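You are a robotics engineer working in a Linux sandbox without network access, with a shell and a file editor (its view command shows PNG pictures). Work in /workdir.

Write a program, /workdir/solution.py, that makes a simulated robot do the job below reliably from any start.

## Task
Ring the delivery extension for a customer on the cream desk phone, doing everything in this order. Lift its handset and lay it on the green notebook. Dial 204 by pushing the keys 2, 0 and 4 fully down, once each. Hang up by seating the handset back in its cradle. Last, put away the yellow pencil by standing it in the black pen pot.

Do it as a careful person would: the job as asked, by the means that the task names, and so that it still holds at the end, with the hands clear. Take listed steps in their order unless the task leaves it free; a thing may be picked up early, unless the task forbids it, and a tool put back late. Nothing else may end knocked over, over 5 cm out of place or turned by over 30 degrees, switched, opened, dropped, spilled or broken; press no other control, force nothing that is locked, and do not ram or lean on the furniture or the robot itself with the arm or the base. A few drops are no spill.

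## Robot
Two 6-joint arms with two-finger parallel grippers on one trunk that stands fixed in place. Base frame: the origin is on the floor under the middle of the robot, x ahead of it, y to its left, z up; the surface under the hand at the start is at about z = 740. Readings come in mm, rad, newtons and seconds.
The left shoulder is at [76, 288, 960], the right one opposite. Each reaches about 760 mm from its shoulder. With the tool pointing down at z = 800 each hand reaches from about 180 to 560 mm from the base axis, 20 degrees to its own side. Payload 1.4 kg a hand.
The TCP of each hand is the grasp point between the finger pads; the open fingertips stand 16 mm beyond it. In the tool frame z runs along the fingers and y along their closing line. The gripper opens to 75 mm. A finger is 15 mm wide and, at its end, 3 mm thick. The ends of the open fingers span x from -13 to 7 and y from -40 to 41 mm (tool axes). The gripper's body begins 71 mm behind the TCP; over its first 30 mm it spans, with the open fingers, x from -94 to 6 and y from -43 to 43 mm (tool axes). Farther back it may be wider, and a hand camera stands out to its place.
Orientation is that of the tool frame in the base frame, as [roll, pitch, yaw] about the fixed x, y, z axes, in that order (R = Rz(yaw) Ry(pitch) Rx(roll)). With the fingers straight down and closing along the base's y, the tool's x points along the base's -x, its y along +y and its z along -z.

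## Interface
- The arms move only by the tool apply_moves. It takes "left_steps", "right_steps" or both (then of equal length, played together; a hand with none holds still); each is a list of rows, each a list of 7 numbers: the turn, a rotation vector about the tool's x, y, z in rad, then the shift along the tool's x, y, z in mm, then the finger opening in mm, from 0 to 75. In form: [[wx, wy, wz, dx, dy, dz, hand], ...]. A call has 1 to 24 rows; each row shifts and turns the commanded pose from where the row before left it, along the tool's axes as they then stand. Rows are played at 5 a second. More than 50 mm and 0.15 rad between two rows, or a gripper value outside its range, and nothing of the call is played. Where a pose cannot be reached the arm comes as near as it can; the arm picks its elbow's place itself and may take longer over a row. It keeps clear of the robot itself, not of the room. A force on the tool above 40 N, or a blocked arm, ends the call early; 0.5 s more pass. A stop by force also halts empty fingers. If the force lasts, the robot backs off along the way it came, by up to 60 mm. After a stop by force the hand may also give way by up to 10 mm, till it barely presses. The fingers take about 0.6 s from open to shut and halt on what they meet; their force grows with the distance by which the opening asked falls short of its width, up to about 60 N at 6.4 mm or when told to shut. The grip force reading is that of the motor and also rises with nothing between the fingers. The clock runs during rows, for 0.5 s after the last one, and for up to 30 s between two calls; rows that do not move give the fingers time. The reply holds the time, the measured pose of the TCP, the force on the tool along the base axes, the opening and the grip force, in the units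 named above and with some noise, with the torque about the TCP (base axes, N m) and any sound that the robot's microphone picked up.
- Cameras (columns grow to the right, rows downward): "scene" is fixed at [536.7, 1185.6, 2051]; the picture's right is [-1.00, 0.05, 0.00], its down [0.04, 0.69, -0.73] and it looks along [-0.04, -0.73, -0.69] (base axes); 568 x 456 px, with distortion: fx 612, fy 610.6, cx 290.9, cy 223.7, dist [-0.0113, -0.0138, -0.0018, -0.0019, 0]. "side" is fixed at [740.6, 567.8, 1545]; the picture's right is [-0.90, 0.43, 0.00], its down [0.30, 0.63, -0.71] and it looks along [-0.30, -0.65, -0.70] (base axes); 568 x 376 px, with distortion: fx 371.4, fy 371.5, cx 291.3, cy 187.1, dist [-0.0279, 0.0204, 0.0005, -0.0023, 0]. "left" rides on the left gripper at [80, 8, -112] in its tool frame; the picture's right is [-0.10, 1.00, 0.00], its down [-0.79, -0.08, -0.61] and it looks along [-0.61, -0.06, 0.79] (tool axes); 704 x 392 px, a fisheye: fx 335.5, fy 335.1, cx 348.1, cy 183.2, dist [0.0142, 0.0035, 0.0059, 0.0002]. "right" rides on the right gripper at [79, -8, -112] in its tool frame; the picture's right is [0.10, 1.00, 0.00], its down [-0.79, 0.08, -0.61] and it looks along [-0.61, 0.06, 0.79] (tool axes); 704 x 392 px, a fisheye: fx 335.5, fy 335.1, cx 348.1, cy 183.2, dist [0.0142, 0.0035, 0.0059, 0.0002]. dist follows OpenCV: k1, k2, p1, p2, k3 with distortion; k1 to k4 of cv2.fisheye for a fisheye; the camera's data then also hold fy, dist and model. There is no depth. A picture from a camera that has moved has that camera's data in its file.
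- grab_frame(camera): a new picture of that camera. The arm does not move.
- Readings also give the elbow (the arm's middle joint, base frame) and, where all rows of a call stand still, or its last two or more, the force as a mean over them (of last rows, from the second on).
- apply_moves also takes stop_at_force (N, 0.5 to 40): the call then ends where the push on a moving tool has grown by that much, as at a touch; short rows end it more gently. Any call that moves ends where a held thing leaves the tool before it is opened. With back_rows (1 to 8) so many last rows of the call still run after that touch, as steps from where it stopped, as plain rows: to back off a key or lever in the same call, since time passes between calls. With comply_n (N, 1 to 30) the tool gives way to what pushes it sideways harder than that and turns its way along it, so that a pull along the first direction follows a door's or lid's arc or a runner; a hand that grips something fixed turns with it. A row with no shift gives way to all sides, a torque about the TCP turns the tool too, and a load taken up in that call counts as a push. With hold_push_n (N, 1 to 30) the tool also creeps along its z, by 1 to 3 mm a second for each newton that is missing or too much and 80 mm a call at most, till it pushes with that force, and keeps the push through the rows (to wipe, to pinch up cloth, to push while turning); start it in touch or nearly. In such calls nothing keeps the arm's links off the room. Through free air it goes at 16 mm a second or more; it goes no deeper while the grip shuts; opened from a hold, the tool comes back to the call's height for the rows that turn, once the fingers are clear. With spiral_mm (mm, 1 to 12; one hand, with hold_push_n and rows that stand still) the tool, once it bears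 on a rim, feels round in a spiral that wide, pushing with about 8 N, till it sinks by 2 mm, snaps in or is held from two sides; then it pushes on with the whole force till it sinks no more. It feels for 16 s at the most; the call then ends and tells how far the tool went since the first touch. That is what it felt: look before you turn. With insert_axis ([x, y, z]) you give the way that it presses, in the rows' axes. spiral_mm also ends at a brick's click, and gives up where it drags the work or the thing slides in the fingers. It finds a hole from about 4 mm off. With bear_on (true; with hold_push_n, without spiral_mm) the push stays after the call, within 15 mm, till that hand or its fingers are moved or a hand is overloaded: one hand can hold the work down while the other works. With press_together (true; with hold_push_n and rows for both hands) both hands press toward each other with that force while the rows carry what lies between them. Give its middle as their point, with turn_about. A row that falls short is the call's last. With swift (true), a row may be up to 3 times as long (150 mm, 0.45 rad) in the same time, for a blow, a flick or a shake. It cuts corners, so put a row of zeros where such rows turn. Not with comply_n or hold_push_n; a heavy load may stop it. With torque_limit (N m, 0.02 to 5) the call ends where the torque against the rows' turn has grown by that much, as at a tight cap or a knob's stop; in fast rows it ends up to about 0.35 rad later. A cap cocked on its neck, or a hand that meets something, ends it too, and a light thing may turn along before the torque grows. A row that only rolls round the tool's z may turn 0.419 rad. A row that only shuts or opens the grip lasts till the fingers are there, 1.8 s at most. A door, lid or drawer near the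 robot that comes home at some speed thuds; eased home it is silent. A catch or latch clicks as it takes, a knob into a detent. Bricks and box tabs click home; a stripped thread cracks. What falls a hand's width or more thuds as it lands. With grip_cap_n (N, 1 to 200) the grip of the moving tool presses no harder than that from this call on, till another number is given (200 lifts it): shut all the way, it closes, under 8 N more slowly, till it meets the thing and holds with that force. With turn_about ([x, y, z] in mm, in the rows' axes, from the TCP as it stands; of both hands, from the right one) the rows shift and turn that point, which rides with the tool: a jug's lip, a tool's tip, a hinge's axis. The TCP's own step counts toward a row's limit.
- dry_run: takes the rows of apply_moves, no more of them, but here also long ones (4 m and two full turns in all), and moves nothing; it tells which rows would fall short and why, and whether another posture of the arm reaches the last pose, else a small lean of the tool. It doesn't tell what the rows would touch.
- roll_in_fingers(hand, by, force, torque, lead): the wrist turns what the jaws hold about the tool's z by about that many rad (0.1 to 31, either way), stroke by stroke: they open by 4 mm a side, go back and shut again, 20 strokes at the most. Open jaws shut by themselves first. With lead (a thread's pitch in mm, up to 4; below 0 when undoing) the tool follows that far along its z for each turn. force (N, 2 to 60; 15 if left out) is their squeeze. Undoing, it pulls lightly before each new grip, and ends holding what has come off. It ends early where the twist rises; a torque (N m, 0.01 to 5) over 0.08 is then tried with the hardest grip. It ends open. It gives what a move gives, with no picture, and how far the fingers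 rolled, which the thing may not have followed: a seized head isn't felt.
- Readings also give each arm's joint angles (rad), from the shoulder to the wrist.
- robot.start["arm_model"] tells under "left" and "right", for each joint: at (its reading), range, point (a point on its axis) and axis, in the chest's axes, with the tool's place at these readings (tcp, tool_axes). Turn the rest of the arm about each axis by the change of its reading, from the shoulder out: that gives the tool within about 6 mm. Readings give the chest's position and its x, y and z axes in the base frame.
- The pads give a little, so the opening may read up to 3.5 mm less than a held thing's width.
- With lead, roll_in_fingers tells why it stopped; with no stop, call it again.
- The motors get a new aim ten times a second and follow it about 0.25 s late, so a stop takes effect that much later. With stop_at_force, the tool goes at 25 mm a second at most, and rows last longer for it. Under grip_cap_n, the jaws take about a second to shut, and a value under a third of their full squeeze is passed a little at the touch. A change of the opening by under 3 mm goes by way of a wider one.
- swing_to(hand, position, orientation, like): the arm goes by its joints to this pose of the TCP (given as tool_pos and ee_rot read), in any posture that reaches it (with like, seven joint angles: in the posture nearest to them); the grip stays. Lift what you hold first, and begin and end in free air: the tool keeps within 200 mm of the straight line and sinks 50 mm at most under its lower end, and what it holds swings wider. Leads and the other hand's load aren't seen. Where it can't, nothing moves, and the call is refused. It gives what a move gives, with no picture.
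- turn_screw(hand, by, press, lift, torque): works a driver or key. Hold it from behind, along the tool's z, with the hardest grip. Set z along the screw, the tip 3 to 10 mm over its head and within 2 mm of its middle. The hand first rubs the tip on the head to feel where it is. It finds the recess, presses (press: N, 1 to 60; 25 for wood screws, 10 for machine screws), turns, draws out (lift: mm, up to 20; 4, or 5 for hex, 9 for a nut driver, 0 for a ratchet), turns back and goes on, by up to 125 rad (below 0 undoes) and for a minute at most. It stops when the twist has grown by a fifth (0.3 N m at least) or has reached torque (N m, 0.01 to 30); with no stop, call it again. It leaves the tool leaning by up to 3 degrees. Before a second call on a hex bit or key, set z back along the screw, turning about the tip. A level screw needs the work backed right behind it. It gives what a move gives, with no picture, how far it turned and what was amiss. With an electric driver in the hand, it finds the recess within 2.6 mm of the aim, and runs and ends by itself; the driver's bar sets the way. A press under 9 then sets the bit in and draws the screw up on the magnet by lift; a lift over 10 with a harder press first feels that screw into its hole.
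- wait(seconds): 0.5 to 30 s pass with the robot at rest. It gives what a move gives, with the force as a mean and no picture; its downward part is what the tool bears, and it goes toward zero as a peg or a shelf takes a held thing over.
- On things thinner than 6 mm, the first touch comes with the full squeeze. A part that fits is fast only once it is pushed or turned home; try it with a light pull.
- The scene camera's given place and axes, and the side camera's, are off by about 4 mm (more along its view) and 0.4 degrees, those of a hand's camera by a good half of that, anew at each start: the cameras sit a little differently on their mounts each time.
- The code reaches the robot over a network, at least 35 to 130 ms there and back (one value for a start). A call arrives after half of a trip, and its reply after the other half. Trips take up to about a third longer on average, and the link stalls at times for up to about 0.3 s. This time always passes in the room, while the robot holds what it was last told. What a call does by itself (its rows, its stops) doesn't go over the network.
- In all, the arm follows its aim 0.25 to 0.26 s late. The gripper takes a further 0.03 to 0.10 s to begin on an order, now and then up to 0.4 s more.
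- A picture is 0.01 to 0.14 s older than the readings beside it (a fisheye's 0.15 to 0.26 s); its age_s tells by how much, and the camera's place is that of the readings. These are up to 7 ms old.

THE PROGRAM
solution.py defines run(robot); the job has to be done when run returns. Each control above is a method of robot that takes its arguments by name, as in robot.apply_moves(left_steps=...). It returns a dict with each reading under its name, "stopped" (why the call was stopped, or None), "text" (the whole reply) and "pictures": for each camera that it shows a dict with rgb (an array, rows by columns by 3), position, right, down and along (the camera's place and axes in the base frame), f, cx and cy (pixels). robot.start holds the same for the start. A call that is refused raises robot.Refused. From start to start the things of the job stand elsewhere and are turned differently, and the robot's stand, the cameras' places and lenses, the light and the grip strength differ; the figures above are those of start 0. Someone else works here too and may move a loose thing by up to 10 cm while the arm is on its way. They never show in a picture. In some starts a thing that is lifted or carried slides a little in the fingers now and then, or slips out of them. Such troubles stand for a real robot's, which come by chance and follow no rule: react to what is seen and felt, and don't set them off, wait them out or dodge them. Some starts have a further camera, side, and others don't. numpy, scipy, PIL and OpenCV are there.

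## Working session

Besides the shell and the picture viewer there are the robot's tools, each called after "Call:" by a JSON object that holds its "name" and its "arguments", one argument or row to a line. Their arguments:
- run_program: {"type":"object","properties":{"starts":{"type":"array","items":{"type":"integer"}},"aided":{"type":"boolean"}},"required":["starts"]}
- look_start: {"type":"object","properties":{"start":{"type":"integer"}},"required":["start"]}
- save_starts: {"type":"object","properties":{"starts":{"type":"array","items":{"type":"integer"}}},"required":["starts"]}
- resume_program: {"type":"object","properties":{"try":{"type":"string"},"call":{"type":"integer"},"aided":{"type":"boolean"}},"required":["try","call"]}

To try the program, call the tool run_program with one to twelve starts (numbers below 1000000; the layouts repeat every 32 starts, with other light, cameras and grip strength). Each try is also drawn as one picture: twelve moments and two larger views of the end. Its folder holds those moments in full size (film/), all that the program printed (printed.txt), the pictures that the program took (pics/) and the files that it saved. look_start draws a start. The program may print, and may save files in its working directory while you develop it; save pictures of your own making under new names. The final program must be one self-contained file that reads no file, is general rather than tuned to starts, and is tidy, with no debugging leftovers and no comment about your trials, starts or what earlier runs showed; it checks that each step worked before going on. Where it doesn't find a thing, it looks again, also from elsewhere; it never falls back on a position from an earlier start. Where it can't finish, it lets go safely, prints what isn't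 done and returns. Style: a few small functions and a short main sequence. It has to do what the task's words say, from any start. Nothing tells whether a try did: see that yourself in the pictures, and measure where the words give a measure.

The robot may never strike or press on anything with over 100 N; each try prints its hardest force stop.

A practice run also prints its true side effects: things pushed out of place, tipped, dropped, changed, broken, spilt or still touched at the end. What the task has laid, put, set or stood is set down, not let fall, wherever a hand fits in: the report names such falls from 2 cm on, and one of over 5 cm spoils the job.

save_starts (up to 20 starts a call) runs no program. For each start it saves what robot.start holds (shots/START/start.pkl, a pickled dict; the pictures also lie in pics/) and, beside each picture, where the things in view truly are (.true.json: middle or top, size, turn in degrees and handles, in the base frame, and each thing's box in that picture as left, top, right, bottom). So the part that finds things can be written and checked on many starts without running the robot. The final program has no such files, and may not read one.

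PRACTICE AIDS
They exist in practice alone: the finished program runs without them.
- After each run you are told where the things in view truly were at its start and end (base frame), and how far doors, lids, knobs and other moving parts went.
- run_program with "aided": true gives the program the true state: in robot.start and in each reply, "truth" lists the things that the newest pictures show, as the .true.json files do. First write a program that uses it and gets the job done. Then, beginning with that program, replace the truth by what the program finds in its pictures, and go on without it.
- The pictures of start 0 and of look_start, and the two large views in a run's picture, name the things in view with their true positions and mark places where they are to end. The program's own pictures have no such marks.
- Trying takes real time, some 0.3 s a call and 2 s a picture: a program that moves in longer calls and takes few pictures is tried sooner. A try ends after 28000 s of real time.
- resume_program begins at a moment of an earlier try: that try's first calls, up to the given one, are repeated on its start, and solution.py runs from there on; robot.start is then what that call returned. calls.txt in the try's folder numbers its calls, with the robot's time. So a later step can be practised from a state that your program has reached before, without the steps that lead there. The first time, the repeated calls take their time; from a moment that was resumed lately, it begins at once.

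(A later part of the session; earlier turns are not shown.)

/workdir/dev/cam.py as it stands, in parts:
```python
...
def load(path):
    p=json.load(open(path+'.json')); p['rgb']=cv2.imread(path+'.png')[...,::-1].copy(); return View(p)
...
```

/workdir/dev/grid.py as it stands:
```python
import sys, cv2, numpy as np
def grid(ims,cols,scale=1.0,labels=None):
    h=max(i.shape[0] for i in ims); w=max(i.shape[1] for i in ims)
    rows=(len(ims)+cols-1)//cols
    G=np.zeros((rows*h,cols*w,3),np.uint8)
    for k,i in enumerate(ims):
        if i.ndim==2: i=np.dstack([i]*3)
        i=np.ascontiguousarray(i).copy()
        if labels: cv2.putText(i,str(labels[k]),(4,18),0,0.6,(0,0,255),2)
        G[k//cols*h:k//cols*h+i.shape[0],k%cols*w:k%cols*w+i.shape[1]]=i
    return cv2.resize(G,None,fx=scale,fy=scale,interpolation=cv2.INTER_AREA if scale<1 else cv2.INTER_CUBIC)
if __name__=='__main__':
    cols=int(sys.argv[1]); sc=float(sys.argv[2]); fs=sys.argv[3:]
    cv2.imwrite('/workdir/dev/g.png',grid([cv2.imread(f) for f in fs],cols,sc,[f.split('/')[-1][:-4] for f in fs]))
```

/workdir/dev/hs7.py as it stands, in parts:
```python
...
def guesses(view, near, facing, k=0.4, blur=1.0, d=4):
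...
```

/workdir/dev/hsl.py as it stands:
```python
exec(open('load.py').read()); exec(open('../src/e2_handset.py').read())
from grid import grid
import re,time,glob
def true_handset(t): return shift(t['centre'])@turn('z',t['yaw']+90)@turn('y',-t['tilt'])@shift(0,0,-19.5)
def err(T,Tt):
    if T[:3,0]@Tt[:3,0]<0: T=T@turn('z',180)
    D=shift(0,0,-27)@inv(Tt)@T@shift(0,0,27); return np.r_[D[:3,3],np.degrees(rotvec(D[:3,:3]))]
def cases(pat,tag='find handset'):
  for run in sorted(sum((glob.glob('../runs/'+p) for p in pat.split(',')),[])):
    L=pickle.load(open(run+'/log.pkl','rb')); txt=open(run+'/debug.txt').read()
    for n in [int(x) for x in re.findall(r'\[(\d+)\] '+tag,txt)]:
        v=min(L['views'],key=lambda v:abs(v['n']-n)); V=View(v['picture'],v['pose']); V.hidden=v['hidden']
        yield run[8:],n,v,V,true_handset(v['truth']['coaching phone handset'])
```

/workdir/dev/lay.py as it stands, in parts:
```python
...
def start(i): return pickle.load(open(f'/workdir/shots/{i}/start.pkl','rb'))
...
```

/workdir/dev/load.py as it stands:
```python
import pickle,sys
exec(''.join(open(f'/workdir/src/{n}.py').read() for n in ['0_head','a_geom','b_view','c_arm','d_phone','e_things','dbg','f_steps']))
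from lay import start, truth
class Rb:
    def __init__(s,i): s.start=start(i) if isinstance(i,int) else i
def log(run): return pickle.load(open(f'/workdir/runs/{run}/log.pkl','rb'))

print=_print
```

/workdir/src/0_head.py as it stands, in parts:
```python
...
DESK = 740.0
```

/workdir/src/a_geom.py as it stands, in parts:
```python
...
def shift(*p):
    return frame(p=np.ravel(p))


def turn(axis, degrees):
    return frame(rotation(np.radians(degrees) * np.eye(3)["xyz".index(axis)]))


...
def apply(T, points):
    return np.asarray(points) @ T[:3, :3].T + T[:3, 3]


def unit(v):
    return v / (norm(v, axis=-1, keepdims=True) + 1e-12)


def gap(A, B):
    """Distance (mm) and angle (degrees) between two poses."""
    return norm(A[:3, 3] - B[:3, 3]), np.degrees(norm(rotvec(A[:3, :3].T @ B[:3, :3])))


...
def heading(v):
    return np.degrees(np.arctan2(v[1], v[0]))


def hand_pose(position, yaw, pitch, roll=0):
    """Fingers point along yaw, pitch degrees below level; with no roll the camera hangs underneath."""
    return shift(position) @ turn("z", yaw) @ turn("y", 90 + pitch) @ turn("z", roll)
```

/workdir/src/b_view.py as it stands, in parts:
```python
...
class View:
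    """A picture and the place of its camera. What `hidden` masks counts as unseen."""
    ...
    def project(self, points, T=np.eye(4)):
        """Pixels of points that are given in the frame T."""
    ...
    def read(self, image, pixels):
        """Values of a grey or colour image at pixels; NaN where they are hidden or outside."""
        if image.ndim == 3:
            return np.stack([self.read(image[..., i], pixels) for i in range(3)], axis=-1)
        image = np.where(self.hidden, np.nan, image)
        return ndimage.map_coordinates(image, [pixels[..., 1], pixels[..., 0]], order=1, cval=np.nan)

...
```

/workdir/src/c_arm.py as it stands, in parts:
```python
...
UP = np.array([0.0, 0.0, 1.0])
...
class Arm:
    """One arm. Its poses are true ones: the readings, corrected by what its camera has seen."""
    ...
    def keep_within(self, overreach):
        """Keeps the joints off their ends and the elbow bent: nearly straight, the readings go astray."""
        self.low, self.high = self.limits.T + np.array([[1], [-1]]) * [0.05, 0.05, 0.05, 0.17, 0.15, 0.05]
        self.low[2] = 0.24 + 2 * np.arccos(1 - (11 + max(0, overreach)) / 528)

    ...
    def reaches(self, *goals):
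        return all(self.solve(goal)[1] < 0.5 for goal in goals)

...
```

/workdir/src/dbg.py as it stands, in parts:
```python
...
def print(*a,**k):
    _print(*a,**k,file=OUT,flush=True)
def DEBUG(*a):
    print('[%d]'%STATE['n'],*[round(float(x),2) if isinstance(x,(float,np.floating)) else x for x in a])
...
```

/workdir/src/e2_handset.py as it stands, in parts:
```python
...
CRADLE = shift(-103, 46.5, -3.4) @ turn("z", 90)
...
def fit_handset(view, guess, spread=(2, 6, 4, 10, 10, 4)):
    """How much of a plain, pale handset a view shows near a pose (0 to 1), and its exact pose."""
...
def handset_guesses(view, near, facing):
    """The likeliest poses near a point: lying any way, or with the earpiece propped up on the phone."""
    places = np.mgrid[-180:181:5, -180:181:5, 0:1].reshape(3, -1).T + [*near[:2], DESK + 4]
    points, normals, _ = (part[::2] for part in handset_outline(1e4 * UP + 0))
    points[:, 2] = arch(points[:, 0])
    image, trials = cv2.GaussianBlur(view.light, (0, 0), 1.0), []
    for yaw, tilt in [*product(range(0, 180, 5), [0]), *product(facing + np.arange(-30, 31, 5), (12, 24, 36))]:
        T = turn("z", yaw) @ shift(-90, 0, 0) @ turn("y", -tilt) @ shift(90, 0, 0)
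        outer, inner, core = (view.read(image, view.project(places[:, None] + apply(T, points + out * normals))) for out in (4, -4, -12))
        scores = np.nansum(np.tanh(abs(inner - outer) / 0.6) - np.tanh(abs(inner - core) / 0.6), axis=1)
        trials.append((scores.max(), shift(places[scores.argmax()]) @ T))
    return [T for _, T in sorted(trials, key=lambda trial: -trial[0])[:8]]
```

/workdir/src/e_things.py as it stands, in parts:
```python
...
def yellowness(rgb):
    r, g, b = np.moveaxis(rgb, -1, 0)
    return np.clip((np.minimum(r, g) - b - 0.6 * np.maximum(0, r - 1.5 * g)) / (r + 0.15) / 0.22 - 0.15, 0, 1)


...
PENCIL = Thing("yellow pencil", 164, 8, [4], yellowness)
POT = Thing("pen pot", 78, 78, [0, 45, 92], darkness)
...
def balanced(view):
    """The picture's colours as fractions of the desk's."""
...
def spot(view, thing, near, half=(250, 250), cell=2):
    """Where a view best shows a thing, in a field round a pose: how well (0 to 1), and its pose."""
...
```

```bash
cd /workdir && cat dev/hs8.py; cd dev && cat > hs10.py <<'E'
exec(open('hsl.py').read()); DEBUG=lambda *a:0
ims=[];lab=[]
for run,n,v,V,Tt in cases('013*,012_start15'):
    print(run,n,Tt[:3,3],round(heading(Tt[:3,0])),round(np.degrees(np.arcsin(Tt[2,0]))), 'tool',v['tool'][:3,3], 'phone', v['phone'][:3,3])
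    ims.append(v['picture']['rgb'][...,::-1]); lab.append(f'{run[9:]}:{n}')
cv2.imwrite('g.png',grid(ims,6,0.45,lab))
E
python3 hs10.py; grep -h release ../runs/013*/debug.txt
```

```text
exec(open('hsl.py').read())
ims=[]
for run in sorted(glob.glob('../runs/009*')+glob.glob('../runs/01[01]*')):
    L=pickle.load(open(run+'/log.pkl','rb')); txt=open(run+'/debug.txt').read()
    n=[int(x) for x in re.findall(r'\[(\d+)\] find handset',txt)][-1]
    i=[k for k,v in enumerate(L['views']) if v['n']==n][0]
    s=run[8:]
    for v in L['views'][i:i+2]:
        V=View(v['picture'],v['pose']); V.hidden=v['hidden']; Tt=true_handset(v['truth']['coaching phone handset'])
        f=[fit_handset(V,Tt@shift(3,-3,dz),(1,2,4,10,10,8)) for dz in (-8,8)]
        s+=' | %.2f %.2f '%(f[0][0],f[1][0])+str(err(f[0][1],Tt)[[0,1,2,5]])+' %.1f'%err(f[1][1],Tt)[2]
    im=v['picture']['rgb'][...,::-1].copy(); T=f[0][1]
    for p in V.project(handset_outline(apply(inv(T),V.pose[:3,3]))[0],T): cv2.circle(im,tuple(np.int32(p)),2,(0,0,255),-1)
    ims.append(im[:300,130:570])
    print(s)
cv2.imwrite('g.png',grid(ims[:9],3,1))
012_start15 52 [610.  -49.  739.5] -80 0 tool [514.6  71.8 971.3] phone [ 711.2 -117.8  810.2]
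012_start15 70 [627.  -54.  739.5] -90 0 tool [464.7  67.1 973.4] phone [ 711.2 -117.8  810.2]
012_start15 88 [640.  -58.  739.5] -90 0 tool [468.1  73.5 977. ] phone [ 711.2 -117.8  810.2]
012_start15 106 [636.  -60.  739.5] -89 0 tool [476.6  69.2 972.2] phone [ 711.2 -117.8  810.2]
013_start11 57 [527.  148.  739.5] -77 0 tool [ 487.9  200.9 1020.4] phone [666.4  37.8 810.3]
013_start11 60 [527.  148.  739.5] -77 0 tool [374.5 214.7 985.2] phone [666.4  37.8 810.3]
013_start11 63 [527.  148.  739.5] -77 0 tool [ 403.3  194.9 1001.2] phone [666.4  37.8 810.3]
013_start12 62 [638.1 109.6 781.3] -10 25 tool [ 546.3  162.7 1022.9] phone [714.6 -12.4 810.7]
013_start12 65 [638.1 109.6 781.3] -10 25 tool [471.  177.6 973.8] phone [714.6 -12.4 810.7]
013_start12 68 [638.1 109.6 781.3] -10 25 tool [ 496.9  165.5 1025.1] phone [714.6 -12.4 810.7]
013_start13 59 [460.  153.  752.5] -7 0 tool [ 494.7  160.4 1024. ] phone [662.9 -20.9 810.5]
013_start13 62 [460.  153.  752.5] -7 0 tool [433.4 177.9 975.7] phone [662.9 -20.9 810.5]
013_start13 65 [460.  153.  752.5] -7 0 tool [ 345.9  205.3 1008.9] phone [662.9 -20.9 810.5]
013_start14 60 [638.3 141.4 744.5] 18 4 tool [ 540.8  162.4 1023.8] phone [715.6 -12.5 811.3]
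013_start14 63 [638.3 141.4 744.5] 18 4 tool [469.5 171.5 976.3] phone [715.6 -12.5 811.3]
013_start14 66 [638.3 141.4 744.5] 18 4 tool [500.4 186.3 995.5] phone [715.6 -12.5 811.3]
013_start16 63 [587.   -9.  739.5] -81 0 tool [ 496.9  130.4 1022.7] phone [665.4 -65.8 810.3]
013_start16 66 [587.   -9.  739.5] -81 0 tool [442.2 151.8 981.9] phone [665.4 -65.8 810.3]
013_start16 69 [587.   -9.  739.5] -81 0 tool [462.6  72.9 995.1] phone [665.4 -65.8 810.3]
013_start18 61 [618.9 147.8 793.8] -1 34 tool [ 493.9  203.9 1019.3] phone [668.2  40.  810.2]
013_start18 64 [618.9 147.8 793.8] -1 34 tool [405.7 255.3 977.8] phone [668.2  40.  810.2]
013_start18 67 [618.9 147.8 793.8] -1 34 tool [405.6 215.6 977.8] phone [668.2  40.  810.2]
013_start19 55 [520.9 116.5 748.6] -59 5 tool [ 546.5  127.9 1024.6] phone [717.1 -63.1 811. ]
013_start19 58 [520.9 116.5 748.6] -59 5 tool [465.  165.2 976.8] phone [717.1 -63.1 811. ]
013_start19 61 [520.9 116.5 748.6] -59 5 tool [ 399.   176.6 1010.8] phone [717.1 -63.1 811. ]
013_start6 61 [525.8  48.5 748.6] -60 5 tool [ 498.9  133.  1023.8] phone [663.7 -63.7 810.2]
013_start6 64 [525.8  48.5 748.6] -60 5 tool [435.6 148.  981.9] phone [663.7 -63.7 810.2]
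013_start6 67 [525.8  48.5 748.6] -60 5 tool [ 410.6  122.3 1005.2] phone [663.7 -63.7 810.2]
013_start7 60 [695.9  91.  843.5] 0 50 tool [ 497.3  165.8 1012.1] phone [668.1 -12.9 810. ]
013_start7 63 [695.9  91.  843.5] 0 50 tool [425.8 219.6 981.1] phone [668.1 -12.9 810. ]
013_start7 66 [695.9  91.  843.5] 0 50 tool [ 480.4  171.5 1025.9] phone [668.1 -12.9 810. ]
013_start9 61 [528.7 202.7 767.7] -26 9 tool [ 491.   206.  1022.1] phone [665.4  38.3 810.7]
013_start9 64 [528.7 202.7 767.7] -26 9 tool [427.  236.7 984.9] phone [665.4  38.3 810.7]
013_start9 67 [528.7 202.7 767.7] -26 9 tool [ 402.1  241.7 1025. ] phone [665.4  38.3 810.7]
[52] release 0.35 [542.7 162.8 883.8]
[57] release 0.35 [621.4 115.1 890.5]
[54] release 0.85 [453.2 154.3 852.7]
[55] release 0.35 [624.7 109.9 895.7]
[58] release 0.1 [646.9  48.5 902.1]
[56] release 0.2 [611.4 176.2 894.3]
[50] release 0.7 [519.5 136.7 861.2]
[56] release 0.5 [541.2  84.3 877.9]
[55] release 0 [675.2  90.9 912.1]
[56] release 0.5 [535.6 200.3 877.7]
```

View /workdir/dev/g.png

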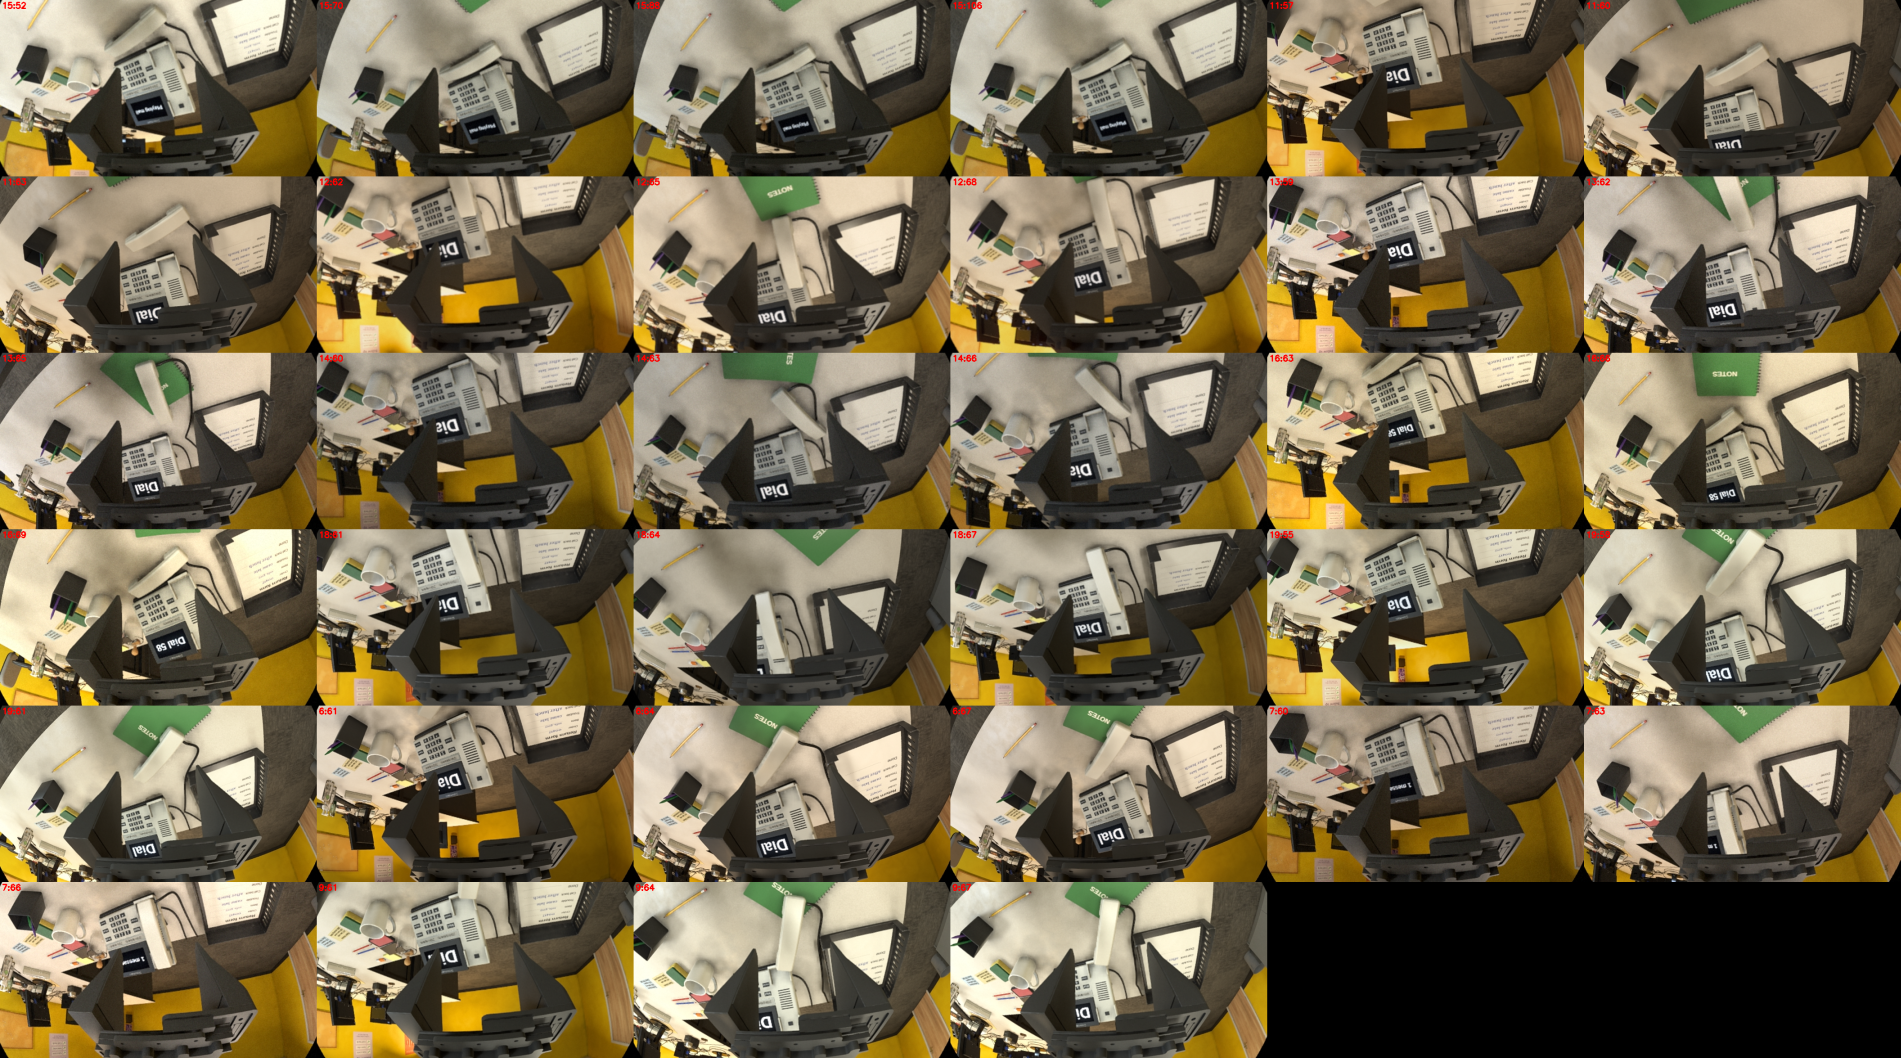

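```bash
cd /workdir && python3 - <<'E'
import re
p='src/e2_handset.py'; s=open(p).read()
s=s.replace('''    return [T for _, T in sorted(trials, key=lambda trial: -trial[0])[:8]]
''','''    guesses = []
    for _, T in sorted(trials, key=lambda trial: -trial[0]):
        if all(gap(T, other)[0] > 15 or gap(T, other)[1] > 15 for other in guesses):
            guesses.append(T)
    return guesses[:6]
''')
open(p,'w').write(s)
E
cd dev && cat > hs11.py <<'E'
exec(open('hsl.py').read()); DEBUG=lambda *a:0
C=list(cases('013*'))
out=[]
for i in range(0,len(C),3):
    (run,n,v,V,Tt),(_,_,v2,V2,_)=C[i+1],C[i+2]
    t0=time.time()
    near=apply(V.pose,410*unit(np.array([0,-0.2,1])))
    G=handset_guesses(V,near,heading(-v['phone'][:3,2]))
    print(run,Tt[:3,3],round(heading(Tt[:3,0])),round(np.degrees(np.arcsin(Tt[2,0]))),'%.1fs'%(time.time()-t0))
    out.append((run,G))
    for g in G+[v['phone']@CRADLE]:
        s1,T1=fit_handset(V,g,(1,3,4,8,8,3)); s2,T2=fit_handset(V2,T1,(1,3,4,8,8,3))
        print('   %.2f %.2f'%(s1,s2),err(g,Tt),err(T2,Tt), '<<<' if norm(err(T2,Tt)[:3])<20 else '')
pickle.dump(out,open('guesses.pkl','wb'))
E
python3 hs11.py
```

```text
013_start11 [527.  148.  739.5] -77 0 3.6s
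   0.97 0.97 [-0.4 -9.   4.5  0.   0.   2. ] [  7.6   2.3 -10.8  -0.7  -0.7  -0.6] <<<
   0.02 0.09 [  4.3  64.5  22.6   6.5 -10.8  61.9] [  4.   62.5  23.9   6.9 -12.4  64. ] 
   0.42 0.45 [-57.3 -11.3   4.5   0.    0.    7. ] [-53.8  -3.   -6.7  -0.7   0.8   6.3] 
   0.45 0.00 [ -93.3 -167.2    4.5    0.     0.   -18. ] [ -92.6 -167.2    4.5    0.2   -1.1  -14.3] 
   0.11 -0.14 [ 28.9 117.6   4.5   0.    0.   62. ] [ 33.2 118.    4.7  -1.3   0.2  68.1] 
   0.60 0.54 [ 60.3 -12.8   4.5   0.    0.   -8. ] [60.1 -7.3 -0.4 -2.2 -1.9 -8. ] 
   0.20 0.15 [ 40.9 145.5  94.6  33.6 -42.   71.8] [ 33.6 145.3  90.5  31.7 -43.5  74.7] 
013_start12 [638.1 109.6 781.3] -10 25 3.4s
   0.61 0.71 [ 75.  -20.6 -73.4  -1.1  25.   -4.9] [ 35.5 -11.  -15.1  -7.7  25.2  -2.9] 
   0.71 0.67 [  0.5  -9.1 -18.6  -1.9  13.   -5.6] [ 0.3 -8.6 -7.9 -2.8 13.2 -4.2] <<<
   0.53 0.66 [ 33.3 -13.5 -33.9  -0.3  13.   -0.8] [ 27.9 -15.2 -36.7  -0.8  11.5  -3. ] 
   0.71 0.67 [ 0.8 -3.8 -1.  -0.4  1.  -0.8] [-1.5 -6.8 -0.9  0.2  0.7 -1.7] <<<
   0.71 0.65 [ -9.2 -11.6 -34.1  -2.2  24.9  -9.8] [ 0.2 -8.5 -6.9 -3.2 13.8 -4.2] <<<
   0.20 0.15 [ 17.   48.8   6.3   2.1 -11.    3.6] [ 17.5  50.8  15.9   1.9 -16.7  -0.3] 
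   0.09 0.14 [117.   -3.3   6.9   5.6 -25.    7.3] [108.  -12.5   3.2   5.5 -32.1   5.4] 
013_start13 [460.  153.  752.5] -7 0 3.3s
   -0.32 -0.25 [161.2 -38.9  39.2   0.5 -36.    1.5] [159.9 -35.2  35.9   1.7 -31.5  -4.4] 
   0.48 0.68 [ 3.4 -1.  -8.5  0.   0.  -3. ] [ 0.5  4.   0.8  0.2  1.2 -1. ] <<<
   0.38 0.31 [247.    5.1   9.6  -0.4 -12.   -3.5] [236.5  10.2   8.1  -1.  -13.2  -1.1] 
   0.23 0.07 [ 57.   38.9  25.8  -3.9 -23.8 -18.2] [ 46.6  53.   21.7  -3.2 -23.3 -22.2] 
   0.33 0.19 [ 62.   39.7   9.6  -1.9 -11.9 -18.4] [ 67.8  49.7  13.7  -2.7 -12.3 -21.1] 
   -0.42 -0.30 [286.7 -51.9  -8.5   0.    0.  -13. ] [291.3 -53.1 -13.   -2.7  -0.5  -9.3] 
   0.30 0.27 [222.5 -44.2  81.8   2.8 -50.1   6.1] [207.7 -33.3  85.3   3.3 -46.9   5.2] 
013_start14 [638.3 141.4 744.5] 18 4 3.8s
   0.53 0.00 [-160.8   32.2   10.8    1.5    3.8   42. ] [-159.4   33.9   13.1   -0.1    7.2   41.4] 
   0.73 0.81 [-4.4 -3.  -0.2  0.1  4.   2. ] [ 4.4 -3.5 -4.3  0.3  6.8 -3.1] <<<
   -0.25 -0.33 [ 14.9 -57.6  46.3  -8.  -31.6 -22.1] [ 16.1 -49.6  43.6  -7.5 -32.5 -25.8] 
   0.56 0.41 [-1.3  8.8 17.8  0.9 -8.   6.7] [ 1.   1.9 14.8 12.  -5.5  1.8] <<<
   -0.20 -0.17 [ 48.2 127.   -3.9   2.2   3.6  62. ] [ 48.1 131.7  -4.2   4.   -0.4  55.9] 
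   0.19 0.04 [  74.  -149.5   -5.7   -1.2    3.9  -33. ] [  72.9 -150.8   -2.4   -1.2    3.4  -30.5] 
   0.19 -0.02 [ 77.2 -76.   85.4  -8.5 -45.8 -16.6] [ 65.5 -70.7  81.8  -6.5 -46.  -18. ] 
013_start16 [587.   -9.  739.5] -81 0 4.0s
   0.14 0.15 [-65.3 141.1  22.6   7.9 -10.2  75.6] [-61.4 145.7  25.    6.1  -6.5  67.3] 
   0.32 0.00 [-149.6  -75.8    4.5    0.     0.   -34. ] [-146.8  -74.9    3.6   -0.5   -3.   -38.7] 
   0.28 -0.02 [-100.  -114.1    4.5    0.     0.   -39. ] [-104.  -111.2    5.9    0.2    0.3  -40.5] 
   0.03 0.22 [-82.6  92.   38.8  16.9 -19.9  79.6] [-87.3  89.4  39.   17.4 -21.6  79.8] 
   0.02 0.21 [-159.6  -56.    38.8   11.7  -22.1   55. ] [-153.7  -49.3   49.2   11.8  -23.3   58.6] 
   -0.02 0.05 [-105.8   46.3   52.2   22.2  -31.2   68.4] [-103.3   32.2   43.2   23.3  -33.1   70.2] 
   0.18 0.43 [-31.4  96.4  94.6  35.2 -41.4  75.3] [-28.7  94.   94.4  37.1 -41.3  73. ] 
013_start18 [618.9 147.8 793.8] -1 34 4.0s
   0.55 0.52 [ 43.4 -31.4 -83.8  -2.7  33.9  -8.7] [ 52.7 -25.8 -63.   -4.   27.4  -7.3] 
   0.77 0.66 [  1.5 -16.8 -33.7  -1.6  22.   -3.8] [  4.1 -16.3 -34.8  -1.9  14.1  -4.7] 
   0.55 0.65 [  5.3  -7.6 -16.7   0.4  10.    0.7] [ 2.5 -6.3 -8.5 -0.4  2.6 -0.3] <<<
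   0.38 0.53 [-10.6 -17.6 -47.4  -4.2  33.8 -13.6] [ -3.3 -20.2 -46.1  -4.9  30.1  -9.1] 
   -0.10 0.14 [ 54.2  83.8 -91.1   0.3  34.    1. ] [ 53.5  77.7 -87.6  -0.8  30.9  -1.6] 
   0.50 0.79 [ 5.1 -0.6 -0.4  3.4 -2.   4.8] [ 0.6 -4.1 -3.   2.5 -3.8  2.3] <<<
   0.20 0.25 [ 88.5  -3.9  -5.5   0.6 -16.2   0.5] [ 89.  -11.9  -5.8   0.8 -18.5  -2. ] 
013_start19 [520.9 116.5 748.6] -59 5 4.1s
   0.52 0.39 [-7.6 -1.6 -3.8 -0.   5.  -1. ] [ -6.7   1.8 -13.2   0.    5.8  -2. ] <<<
   0.12 0.16 [149.3 193.7   0.6   6.5  -6.7  43.5] [152.5 191.7  -0.5   7.9  -6.4  40. ] 
   0.45 0.21 [-26.4 -71.9  -2.2   3.7   4.1  83.9] [-28.9 -76.7  -1.    6.9  -1.5  85. ] 
   0.38 0.50 [-79.2 199.1   2.4  -1.6   4.8 -36. ] [-80.5 199.9   3.6  -1.1   5.1 -29.2] 
   0.12 0.16 [153.1 111.5 -17.9   1.9   4.8  44. ] [150.8 102.8 -18.4   4.3   1.6  46.3] 
   0.53 0.56 [10.4 -0.8 -5.4 -0.3  5.  -6. ] [11.6 -0.7 -8.6  0.   6.9 -1.7] <<<
   0.34 0.28 [181.8 138.7  70.7  28.  -41.2  53.6] [180.1 133.7  69.2  25.9 -36.2  54.3] 
013_start6 [525.8  48.5 748.6] -60 5 4.0s
   0.29 0.32 [-58.1 -35.3   0.6   3.7   4.   84.9] [-59.3 -34.8   2.   -2.5   9.5  87. ] 
   0.04 0.08 [113.2 142.5 -14.4   2.    4.7  45. ] [109.8 144.6 -14.5   1.2   4.4  50.2] 
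   0.15 0.14 [-65.2 -37.9  19.4  13.2  -5.5  88.4] [-62.  -35.7  17.5   6.8   0.5  87.8] 
   0.12 0.16 [61.1 91.9 -9.8  1.7  4.8 40. ] [ 64.9  93.  -11.6   1.5   3.3  46.1] 
   0.94 0.77 [  8.1 -10.2  -5.2  -0.2   5.   -5. ] [  7.9  -1.3 -16.4  -1.2   5.9  -1.9] <<<
   0.43 0.45 [-18.4  -6.4  -2.9  -0.    5.   -0. ] [-15.6   0.1 -16.2   0.6   6.3  -0.9] 
   0.21 0.16 [ 93.1 125.8  78.   28.2 -41.   53.7] [ 87.1 112.3  76.1  28.6 -40.2  54. ] 
013_start7 [695.9  91.  843.5] 0 50 4.1s
   0.47 0.53 [-35.4 -43.5 -97.5  -8.7  49.5 -18.7] [-37.  -39.1 -89.2  -8.1  50.9 -18. ] 
   0.17 0.12 [ -32.2   91.5 -101.4    0.    50.     0. ] [-27.2  86.4 -96.8  -2.9  49.5  -6.2] 
   0.15 0.15 [-29.6  95.9 -76.3   2.6  38.    4.2] [-29.3  90.5 -46.    1.   40.4   0.3] 
   0.61 0.45 [-42.2 -25.9 -61.3 -10.6  37.6 -17.6] [-38.1 -28.  -62.5  -9.9  35.  -13. ] 
   0.26 0.28 [-53.3  99.9 -22.9   3.   26.    3.9] [-53.7  90.6 -17.8   1.8  21.9  -0.9] 
   0.58 0.50 [-29.5 -37.1 -76.3  -5.3  37.9  -8.8] [-23.2 -33.  -73.5  -6.8  36.5 -13.8] 
   0.78 0.90 [ 3.2 -0.9 -3.7 -0.1 -0.1 -0.1] [ 2.1 -5.5 -6.6  0.3  1.2 -0.6] <<<
013_start9 [528.7 202.7 767.7] -26 9 4.1s
   0.87 0.85 [-2.3 -4.2 -5.   0.1 -3.   0.6] [  9.3  -3.6 -17.8   0.2  -3.2   0.2] 
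   0.77 0.90 [ 33.3   0.1 -29.    0.1   9.    1. ] [  9.6  -3.3 -20.5  -0.6  -4.5   0.1] 
   0.49 0.48 [130.5   3.6 -44.4   0.5   9.    6. ] [129.8  -1.3 -43.4  -0.2   9.1  -1.2] 
   0.92 0.90 [  6.9  -5.1   9.9  -1.2 -15.   -4.2] [  9.6  -3.3 -20.8  -0.7  -4.8   0.1] 
   0.59 0.60 [ 12.5  -6.4  22.7  -1.7 -27.   -4.1] [ 47.6  -5.1  -6.7  -1.  -25.7  -4.3] 
   0.45 0.47 [ 79.4  -3.4 -17.9   1.   -3.    5.5] [ 84.7  -2.7 -17.    5.7  -3.7  -0.2] 
   0.04 -0.02 [173.5  10.1  40.5  12.9 -40.5  22.8] [182.6   9.9  51.7  11.8 -37.2  24.3] 
```

```bash
cd /workdir/dev && cat > st1.py <<'E'
exec(open('hsl.py').read()); DEBUG=lambda *a:0
ims=[];lab=[]
for run in sorted(glob.glob('../runs/009*')+glob.glob('../runs/01[01]*')):
    L=pickle.load(open(run+'/log.pkl','rb')); txt=open(run+'/debug.txt').read()
    ns=[int(x) for x in re.findall(r'\[(\d+)\] stowed',txt)]
    if not ns: continue
    v=min(L['views'],key=lambda v:abs(v['n']-ns[-1])); V=View(v['picture'],v['pose']); V.hidden=v['hidden']
    t=v['truth']; pot=shift(*t['pen pot']['centre'][:2],DESK)
    s,P=spot(V,POT,pot)
    print(run[8:],t['pencil']['centre'],t['pencil']['tilt'],t['pen pot']['centre'],t['pen pot']['yaw'],'%.2f'%s,P[:2,3],'%.2f'%spot(V,PENCIL,pot)[0])
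    c=np.int32(V.project(pot[:3,3]+90*UP)); im=v['picture']['rgb'][...,::-1]
    y=np.uint8(255*yellowness(balanced(V)))
    cr=lambda im:cv2.getRectSubPix(np.ascontiguousarray(im),(220,220),tuple(map(float,c)))
    ims+= [cr(im),cr(y)]; lab+=[run[8:],'']
cv2.imwrite('g.png',grid(ims,8,1,lab))
E
python3 st1.py
```

```text
009_start0 [419.0, -239.0, 817.0] 143 [400.0, -248.0, 787.0] 180.0 0.86 [ 396. -252.] 0.91
009_start4 [502.0, -294.0, 817.0] 142 [480.0, -290.0, 787.0] -154.0 0.85 [ 480. -292.] 0.93
010_start1 [438.0, -230.0, 808.0] 134 [423.0, -236.0, 787.0] -25.0 0.88 [ 421. -238.] 0.93
010_start10 [447.0, -93.0, 808.0] 134 [440.0, -108.0, 787.0] 18.0 0.81 [ 438. -106.] 0.91
010_start15 [491.0, -370.0, 808.0] 134 [475.0, -366.0, 787.0] 31.0 0.77 [ 469. -370.] 0.87
010_start17 [438.0, -275.0, 808.0] 134 [422.0, -272.0, 787.0] -57.0 0.84 [ 420. -276.] 0.94
010_start26 [501.0, -159.0, 815.0] 141 [479.0, -157.0, 787.0] -144.0 0.86 [ 481. -155.] 0.92
010_start3 [381.0, -192.0, 808.0] 134 [368.0, -202.0, 787.0] -8.0 0.88 [ 368. -198.] 0.94
010_start5 [440.0, -155.0, 818.0] 143 [421.0, -159.0, 787.0] 21.0 0.89 [ 417. -159.] 0.91
010_start8 [520.0, 96.0, 808.0] 134 [511.0, 81.0, 787.0] 105.0 0.82 [515.  81.] 0.79
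011_start1 [443.0, -250.0, 818.0] 143 [428.0, -238.0, 787.0] -24.0 0.89 [ 426. -240.] 0.93
011_start15 [496.0, -365.0, 818.0] 143 [475.0, -366.0, 787.0] 31.0 0.72 [ 473. -372.] 0.91
011_start26 [502.0, -137.0, 816.0] 141 [491.0, -153.0, 787.0] -152.0 0.86 [ 491. -153.] 0.91
011_start5 [442.0, -152.0, 818.0] 143 [424.0, -158.0, 787.0] 22.0 0.90 [ 422. -160.] 0.92
```

View /workdir/dev/g.png

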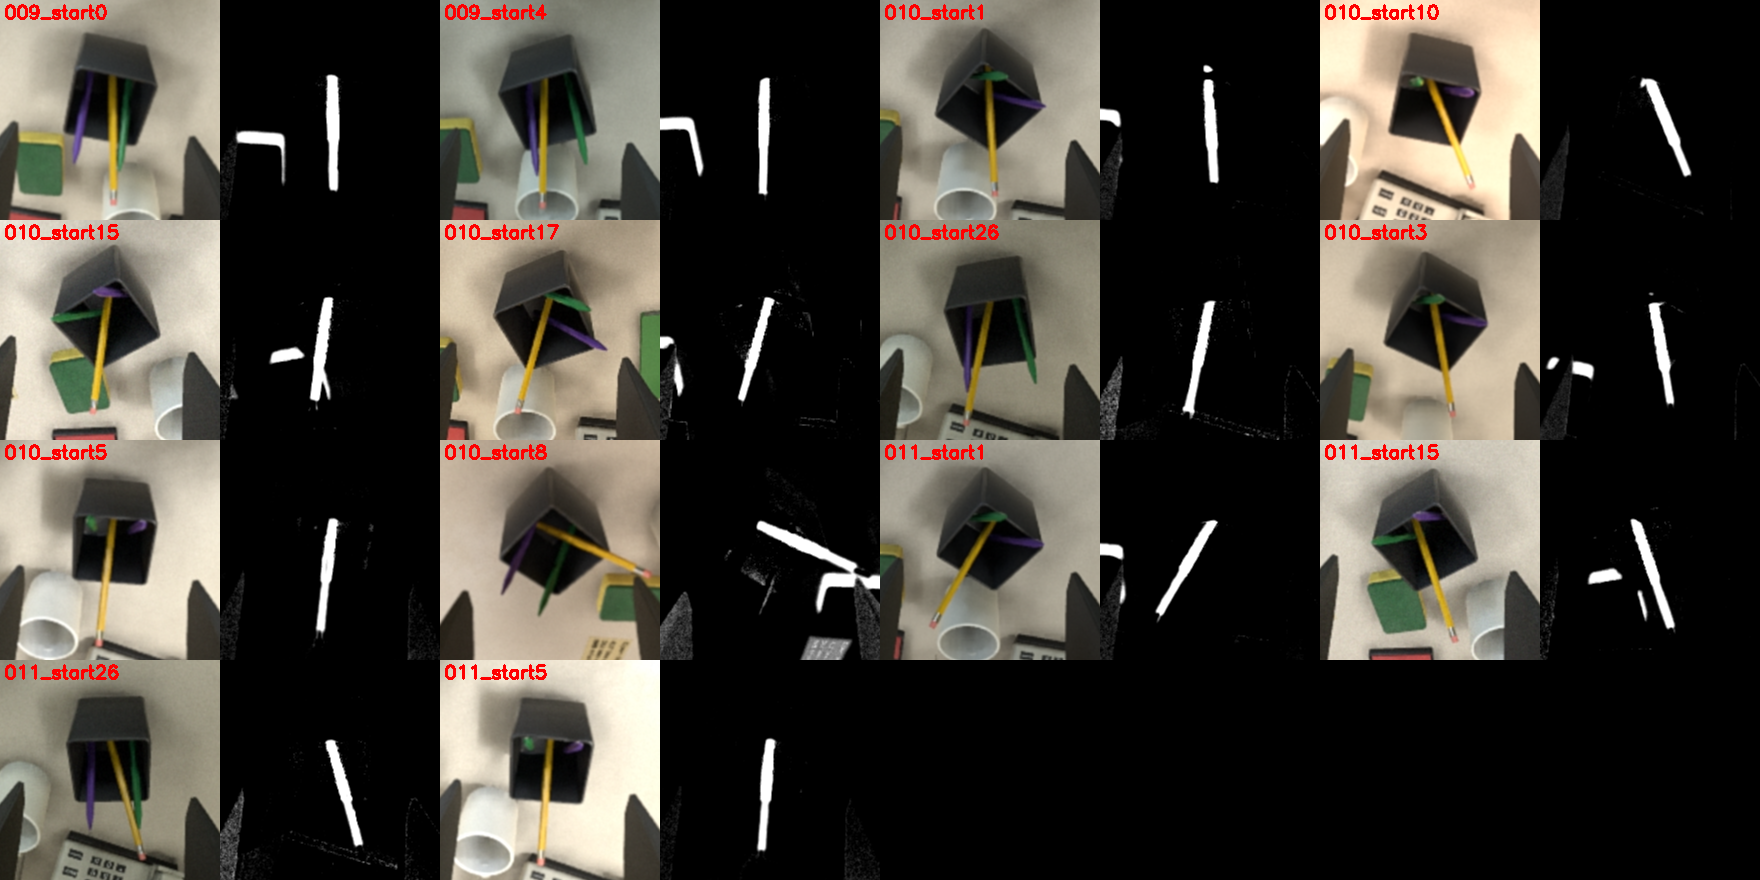

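```bash
cd /workdir/dev && cat > hs12.py <<'E'
exec(open('hsl.py').read()); DEBUG=lambda *a:0
C=list(cases('013*'))
LEVEL=(1,1.5,4,8,8,0.3)
for i in range(0,len(C),3):
    Vs=[c[3] for c in C[i:i+3]]; run,n,v,V,Tt=C[i+1]
    t0=time.time()
    near=apply(V.pose,410*unit(np.array([0,-0.2,1])))
    G=[g for W in Vs for g in handset_guesses(W,near,heading(-v['phone'][:3,2]))]
    R=[]
    for g in G:
        f=sorted((fit_handset(W,g,LEVEL) for W in Vs),key=lambda f:-f[0])
        R.append((f[0][0]+f[1][0],[round(float(x[0]),2) for x in f],f[0][1]))
    R.sort(key=lambda r:-r[0])
    print(run,Tt[:3,3],round(heading(Tt[:3,0])),round(np.degrees(np.arcsin(Tt[2,0]))),'%.1fs'%(time.time()-t0))
    for s,ss,T in R[:3]+[r for r in R[3:] if norm(err(r[2],Tt)[:3])>40][:1]: print('   %.2f'%s,ss,err(T,Tt))
E
cat > hs13.py <<'E'
exec(open('hsl.py').read()); DEBUG=lambda *a:0
st=start(0); arm=Arm(Rb(0),'left',dict(st)); arm.keep_within(15); print(arm.limits.round(2).tolist())
seen=set()
for run,n,v,V,Tt in cases('013*,012_start15'):
    k=(run,round(Tt[0,3]))
    if k in seen: continue
    seen.add(k); res=[]
    for side in ('left','right'):
      arm=Arm(Rb(0),side,dict(st)); arm.keep_within(15)
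      for lean,(pitch,along) in product((0,12,-12,24,-24,35,-35,45,-45),[(75,0),(90,0),(60,-15),(105,15),(60,-35),(120,35)]):
        g=shift(0,0,27+abs(lean)/5)@turn('x',lean)@hand_pose([along,0,0],0,pitch)
        if arm.reaches(Tt@g,shift(40*UP)@Tt@g): res.append((side,lean,pitch,along)); break
    print(run,Tt[:3,3],round(heading(Tt[:3,0])),round(np.degrees(np.arcsin(Tt[2,0]))),res)
E
python3 hs12.py & python3 hs13.py > o1.txt; wait; cat o1.txt; grep -h "near \|take \|inspect" ../runs/01[01]*/debug.txt | awk '{print $2,$3,$4,$5}' | sort | uniq -c | column -c 200
```

```text
013_start11 [527.  148.  739.5] -77 0 11.4s
   1.44 [0.75, 0.69, 0.0] [ 5.7 -6.2  4.3 -1.5  5.3  3.7]
   1.44 [0.75, 0.69, 0.0] [ 5.7 -6.2  4.3 -1.5  5.3  3.7]
   1.21 [0.61, 0.6, 0.29] [ 61.  -10.6   4.4  -5.6   0.3  -7.4]
   0.94 [0.52, 0.42, 0.4] [ 93.8 -13.    4.5  -0.5   0.3 -12.9]
013_start12 [638.1 109.6 781.3] -10 25 11.2s
   1.39 [0.74, 0.65, 0.55] [-1.3 -7.1 -1.3 -1.7  1.  -1.8]
   1.34 [0.71, 0.63, 0.57] [-1.5 -6.9 -0.9  0.3  0.9 -1.5]
   1.29 [0.68, 0.61, 0.5] [ 29.6 -11.1 -33.1  -0.8  12.8  -2.1]
   1.26 [0.65, 0.61, 0.53] [ 29.6 -11.2 -31.5  -2.9  13.2  -3.3]
013_start13 [460.  153.  752.5] -7 0 12.1s
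   1.02 [0.65, 0.37, 0.0] [ 3.6  2.1 -8.4  2.8  1.7 -0.8]
   1.01 [0.53, 0.47, 0.0] [215.4 133.9   9.5   0.9 -12.    5.1]
   1.01 [0.65, 0.36, 0.0] [ 3.5  2.1 -8.4  2.4  2.1 -0.9]
   1.01 [0.53, 0.48, 0.0] [266.1 136.9  -8.5   0.2   0.    0.9]
013_start14 [638.3 141.4 744.5] 18 4 14.0s
   1.57 [0.8, 0.77, 0.5] [ 2.2 -5.5 -0.7  0.7  7.1 -2.6]
   1.50 [0.77, 0.73, 0.5] [-8.  -1.2 -0.1  4.3  0.7 -0.6]
   0.80 [0.4, 0.4, 0.24] [124.  -44.7  10.4  -3.4  -7.8 -29.1]
   0.72 [0.4, 0.32, 0.25] [157.4  65.9 -11.5  -0.3   3.9 -17.4]
013_start16 [587.   -9.  739.5] -81 0 12.2s
   1.56 [0.81, 0.76, 0.6] [ 7.9 -2.9  4.4  2.1  4.3  2.7]
   1.47 [0.76, 0.71, 0.68] [-4.2 -1.9  4.5  0.2 -0.1  0.7]
   1.16 [0.65, 0.51, 0.44] [-37.7  -3.3   4.5   0.6  -0.4   4.2]
   1.02 [0.58, 0.44, 0.0] [-200.4  138.5   22.9    8.9   -9.6   80.5]
013_start18 [618.9 147.8 793.8] -1 34 12.4s
   1.65 [0.84, 0.81, 0.6] [ 36.3 -10.6 -37.   -0.8   9.4  -0.1]
   1.61 [0.82, 0.79, 0.5] [-0.3 -3.3 -0.8  3.7 -7.   3.6]
   1.33 [0.67, 0.66, 0.61] [ -0.5 -15.  -32.9  -1.9  20.9  -5.6]
   1.21 [0.63, 0.58, 0.48] [ 52.2 -19.3 -66.6  -1.9  22.   -4.8]
013_start19 [520.9 116.5 748.6] -59 5 11.4s
   1.10 [0.56, 0.53, 0.0] [11.3 -1.6 -5.5 -0.1  4.8 -2.3]
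   0.88 [0.52, 0.35, 0.0] [-81.1 201.4   2.6  -1.5   4.3 -29.6]
   0.86 [0.45, 0.41, 0.0] [-34.9   1.6  -1.5  -0.5   5.7  -0. ]
   0.72 [0.37, 0.34, 0.28] [-17.8 306.6  -2.9  -1.1   5.8 -33.9]
013_start6 [525.8  48.5 748.6] -60 5 12.4s
   1.33 [0.7, 0.63, 0.0] [ 5.3 -7.  -5.  -0.1  3.9 -3.5]
   1.30 [0.72, 0.58, 0.33] [ 5.2 -7.1 -5.  -0.1  4.3 -3.4]
   1.11 [0.64, 0.47, -0.02] [-53.1 222.1  19.8  11.3  -5.2  58.6]
   0.73 [0.41, 0.32, 0.0] [-61.4 -78.    0.9   4.8   3.8  88.6]
013_start7 [695.9  91.  843.5] 0 50 12.8s
   1.31 [0.72, 0.59, 0.52] [-17.1 -29.3 -63.   -6.9  25.2 -10.8]
   1.31 [0.72, 0.59, 0.52] [-17.1 -29.3 -63.   -6.9  25.2 -10.8]
   1.21 [0.62, 0.59, 0.53] [-15.4 -21.6 -45.8  -4.1  12.2  -5.9]
   1.21 [0.62, 0.59, 0.53] [-15.4 -21.6 -45.8  -4.1  12.2  -5.9]
013_start9 [528.7 202.7 767.7] -26 9 14.0s
   1.48 [0.79, 0.69, 0.42] [ 7.3 -4.4 -6.1  1.2  2.1  0.2]
   1.45 [0.77, 0.68, 0.42] [ 7.  -4.3 -4.7  0.9  2.7  0.1]
   1.24 [0.65, 0.6, 0.4] [ 31.6  -1.9 -28.6  -0.2   7.9   1.3]
   1.24 [0.65, 0.6, 0.38] [ 31.8  -1.9 -28.7  -0.2   8.    1.3]
[[-2.58, 3.02], [-1.54, 2.06], [0.03, 3.05], [-1.54, 1.54], [0.03, 3.11], [-2.06, 2.06]]
012_start15 [610.  -49.  739.5] -80 0 [('left', 24, 60, -35), ('right', 24, 90, 0)]
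012_start15 [627.  -54.  739.5] -90 0 [('left', 35, 60, -15), ('right', 24, 105, 15)]
012_start15 [640.  -58.  739.5] -90 0 [('left', 35, 60, -35), ('right', 24, 105, 15)]
012_start15 [636.  -60.  739.5] -89 0 [('left', 35, 60, -35), ('right', 24, 105, 15)]
013_start11 [527.  148.  739.5] -77 0 [('left', 0, 75, 0), ('right', 24, 120, 35)]
013_start12 [638.1 109.6 781.3] -10 25 [('left', 0, 75, 0), ('right', 24, 60, -15)]
013_start13 [460.  153.  752.5] -7 0 [('left', 0, 75, 0), ('right', 12, 60, -35)]
013_start14 [638.3 141.4 744.5] 18 4 [('left', 0, 60, -15)]
013_start16 [587.   -9.  739.5] -81 0 [('left', 12, 60, -35), ('right', 24, 90, 0)]
013_start18 [618.9 147.8 793.8] -1 34 [('left', 0, 75, 0), ('right', 12, 60, -35)]
013_start19 [520.9 116.5 748.6] -59 5 [('left', 0, 75, 0), ('right', 35, 75, 0)]
013_start6 [525.8  48.5 748.6] -60 5 [('left', 0, 75, 0), ('right', 24, 75, 0)]
013_start7 [695.9  91.  843.5] 0 50 [('left', 0, 75, 0), ('right', 12, 60, -15)]
013_start9 [528.7 202.7 767.7] -26 9 [('left', 0, 75, 0), ('right', 45, 75, 0)]bash: column: command not found
```

```bash
cd /workdir && cp -r src dev/src_v2 && grep -h "near \|take \|inspect" runs/01[01]*/debug.txt | awk '{print $2,$3,$4,$5}' | sed 's/ *$//' | sort | uniq -c | tr -s ' ' | tr '\n' ';'; echo; grep -h "touch\|slide" runs/01[01]*/debug.txt | sed 's/.*\] touch/touch/; s/.*\] slide/slide/' | tr '\n' ';'; cat runs/011_start1/printed.txt | head; tail -3 runs/011_start1/calls.txt
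```

```text
 1 inspect green notebook 0.7; 2 inspect green notebook 0.92; 1 inspect green notebook 0.93; 6 inspect green notebook 0.94; 2 inspect green notebook 0.95; 1 inspect pen pot 0.65; 1 inspect pen pot 0.67; 1 inspect pen pot 0.69; 3 inspect pen pot 0.7; 1 inspect pen pot 0.72; 1 inspect pen pot 0.73; 1 inspect pen pot 0.75; 1 inspect pen pot 0.76; 1 inspect pen pot 0.78; 1 inspect pen pot 0.79; 1 inspect pen pot 0.87; 1 inspect yellow pencil 0.81; 1 inspect yellow pencil 0.83; 1 inspect yellow pencil 0.84; 3 inspect yellow pencil 0.85; 3 inspect yellow pencil 0.87; 1 inspect yellow pencil 0.88; 1 inspect yellow pencil 0.89; 1 inspect yellow pencil 0.9; 2 inspect yellow pencil 0.91; 1 inspect yellow pencil 0.92; 1 near yellow pencil 0.66; 1 near yellow pencil 0.67; 5 near yellow pencil 0.68; 4 near yellow pencil 0.69; 2 near yellow pencil 0.7; 1 near yellow pencil 0.71; 3 near yellow pencil 0.72; 2 near yellow pencil 0.74; 1 near yellow pencil 0.75; 2 near yellow pencil 0.78; 1 near yellow pencil 0.79; 2 near yellow pencil 0.8; 1 near yellow pencil 0.86; 1 take 0.0; 6 take 41.5; 14 take 41.6; 4 take 41.8; 1 take 5.4; 1 take 5.8; 2 take 5.9; 4 take 6.0; 3 take 6.1; 1 take 6.2;
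touch True [-0.9 -0.4 -2.5];touch True [18.1 -0.9 -1.2];slide True [0.2 0.3 1.8];touch True [-1.9  1.1  4.2];touch True [ 435.7 -234.8  738.4];touch True [-1.1 -0.2 -5.5];touch True [18.3 -1.2  0.2];slide True [-0.1 -1.1  2.5];touch True [-0.4  0.4  3.5];touch True [ 439.  -106.3  740.5];touch True [ 2.3 -0.3  1.8];touch True [14.7 -2.8 11.9];slide True [ 8.9 -3.3 15.8];touch True [0.4 0.2 4.3];touch True [ 487.  -374.3  736.6];touch True [ 0.7 -0.4 -3.8];touch True [16.8 -1.3 -0.2];slide True [0.1 0.2 2.3];touch True [ 0.8 -1.8  9.1];touch True [ 435.2 -276.4  743.1];touch True [-0.1  0.4 -4.2];touch True [16.6 -2.   9.3];slide True [10.6 -1.7 11.5];touch True [ 2.5 -3.3  6.3];touch True [ 1.3 -1.8  2.6];touch True [ 485.9 -154.5  750. ];touch True [ 0.8 -0.5 -0.8];touch True [15.9 -0.5 11. ];slide True [ 1.7  0.9 12.8];touch True [ 1.  -1.1 -0.5];touch True [ 376.8 -198.1  741.6];touch True [ 0.9  2.2 -0.9];touch True [15.4  0.4 10.6];slide True [ 0.3  0.8 10.8];touch True [ 0.5 -1.1  2.7];touch True [ 431.4 -156.1  743.6];touch True [-0.7 -1.6 -1.4];touch True [15.8 -1.4 -1.2];slide True [ 0.2 -0.1  1.8];touch True [ 1.5  1.1 -0.4];touch True [521.7  77.6 739.1];touch True [ 0.3 -1.6 -1.5];touch [21.8 -1.8 -0.7];slide True [11.5 -2.1  1.4];touch True [ 1.4 -0.3  4.5];touch True [ 432.2 -239.5  742.3];touch True [ 4.1 -1.   0.4];touch [22.2 -2.3  1.5];slide False [ 6.  -2.8  3.6];touch True [-0.1  0.2  4.4];touch True [ 482.9 -371.4  737.7];touch True [-0.3 -0.1 -2.9];touch [20.5 -2.5 -0.1];slide False [ 2.5 -4.1  1.7];touch True [-0.   0.6  3.1];touch True [ 490.6 -155.4  741.8];touch True [-0.6  0.4 -2.1];touch [14.1  0.1 -0.8];slide True [-0.8  0.5  1.4];touch True [-0.6  0.5  4.5];touch True [ 430.  -156.7  742.1];311 314.0 s grab_frame
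312 314.9 s apply_moves
313 316.9 s apply_moves
```

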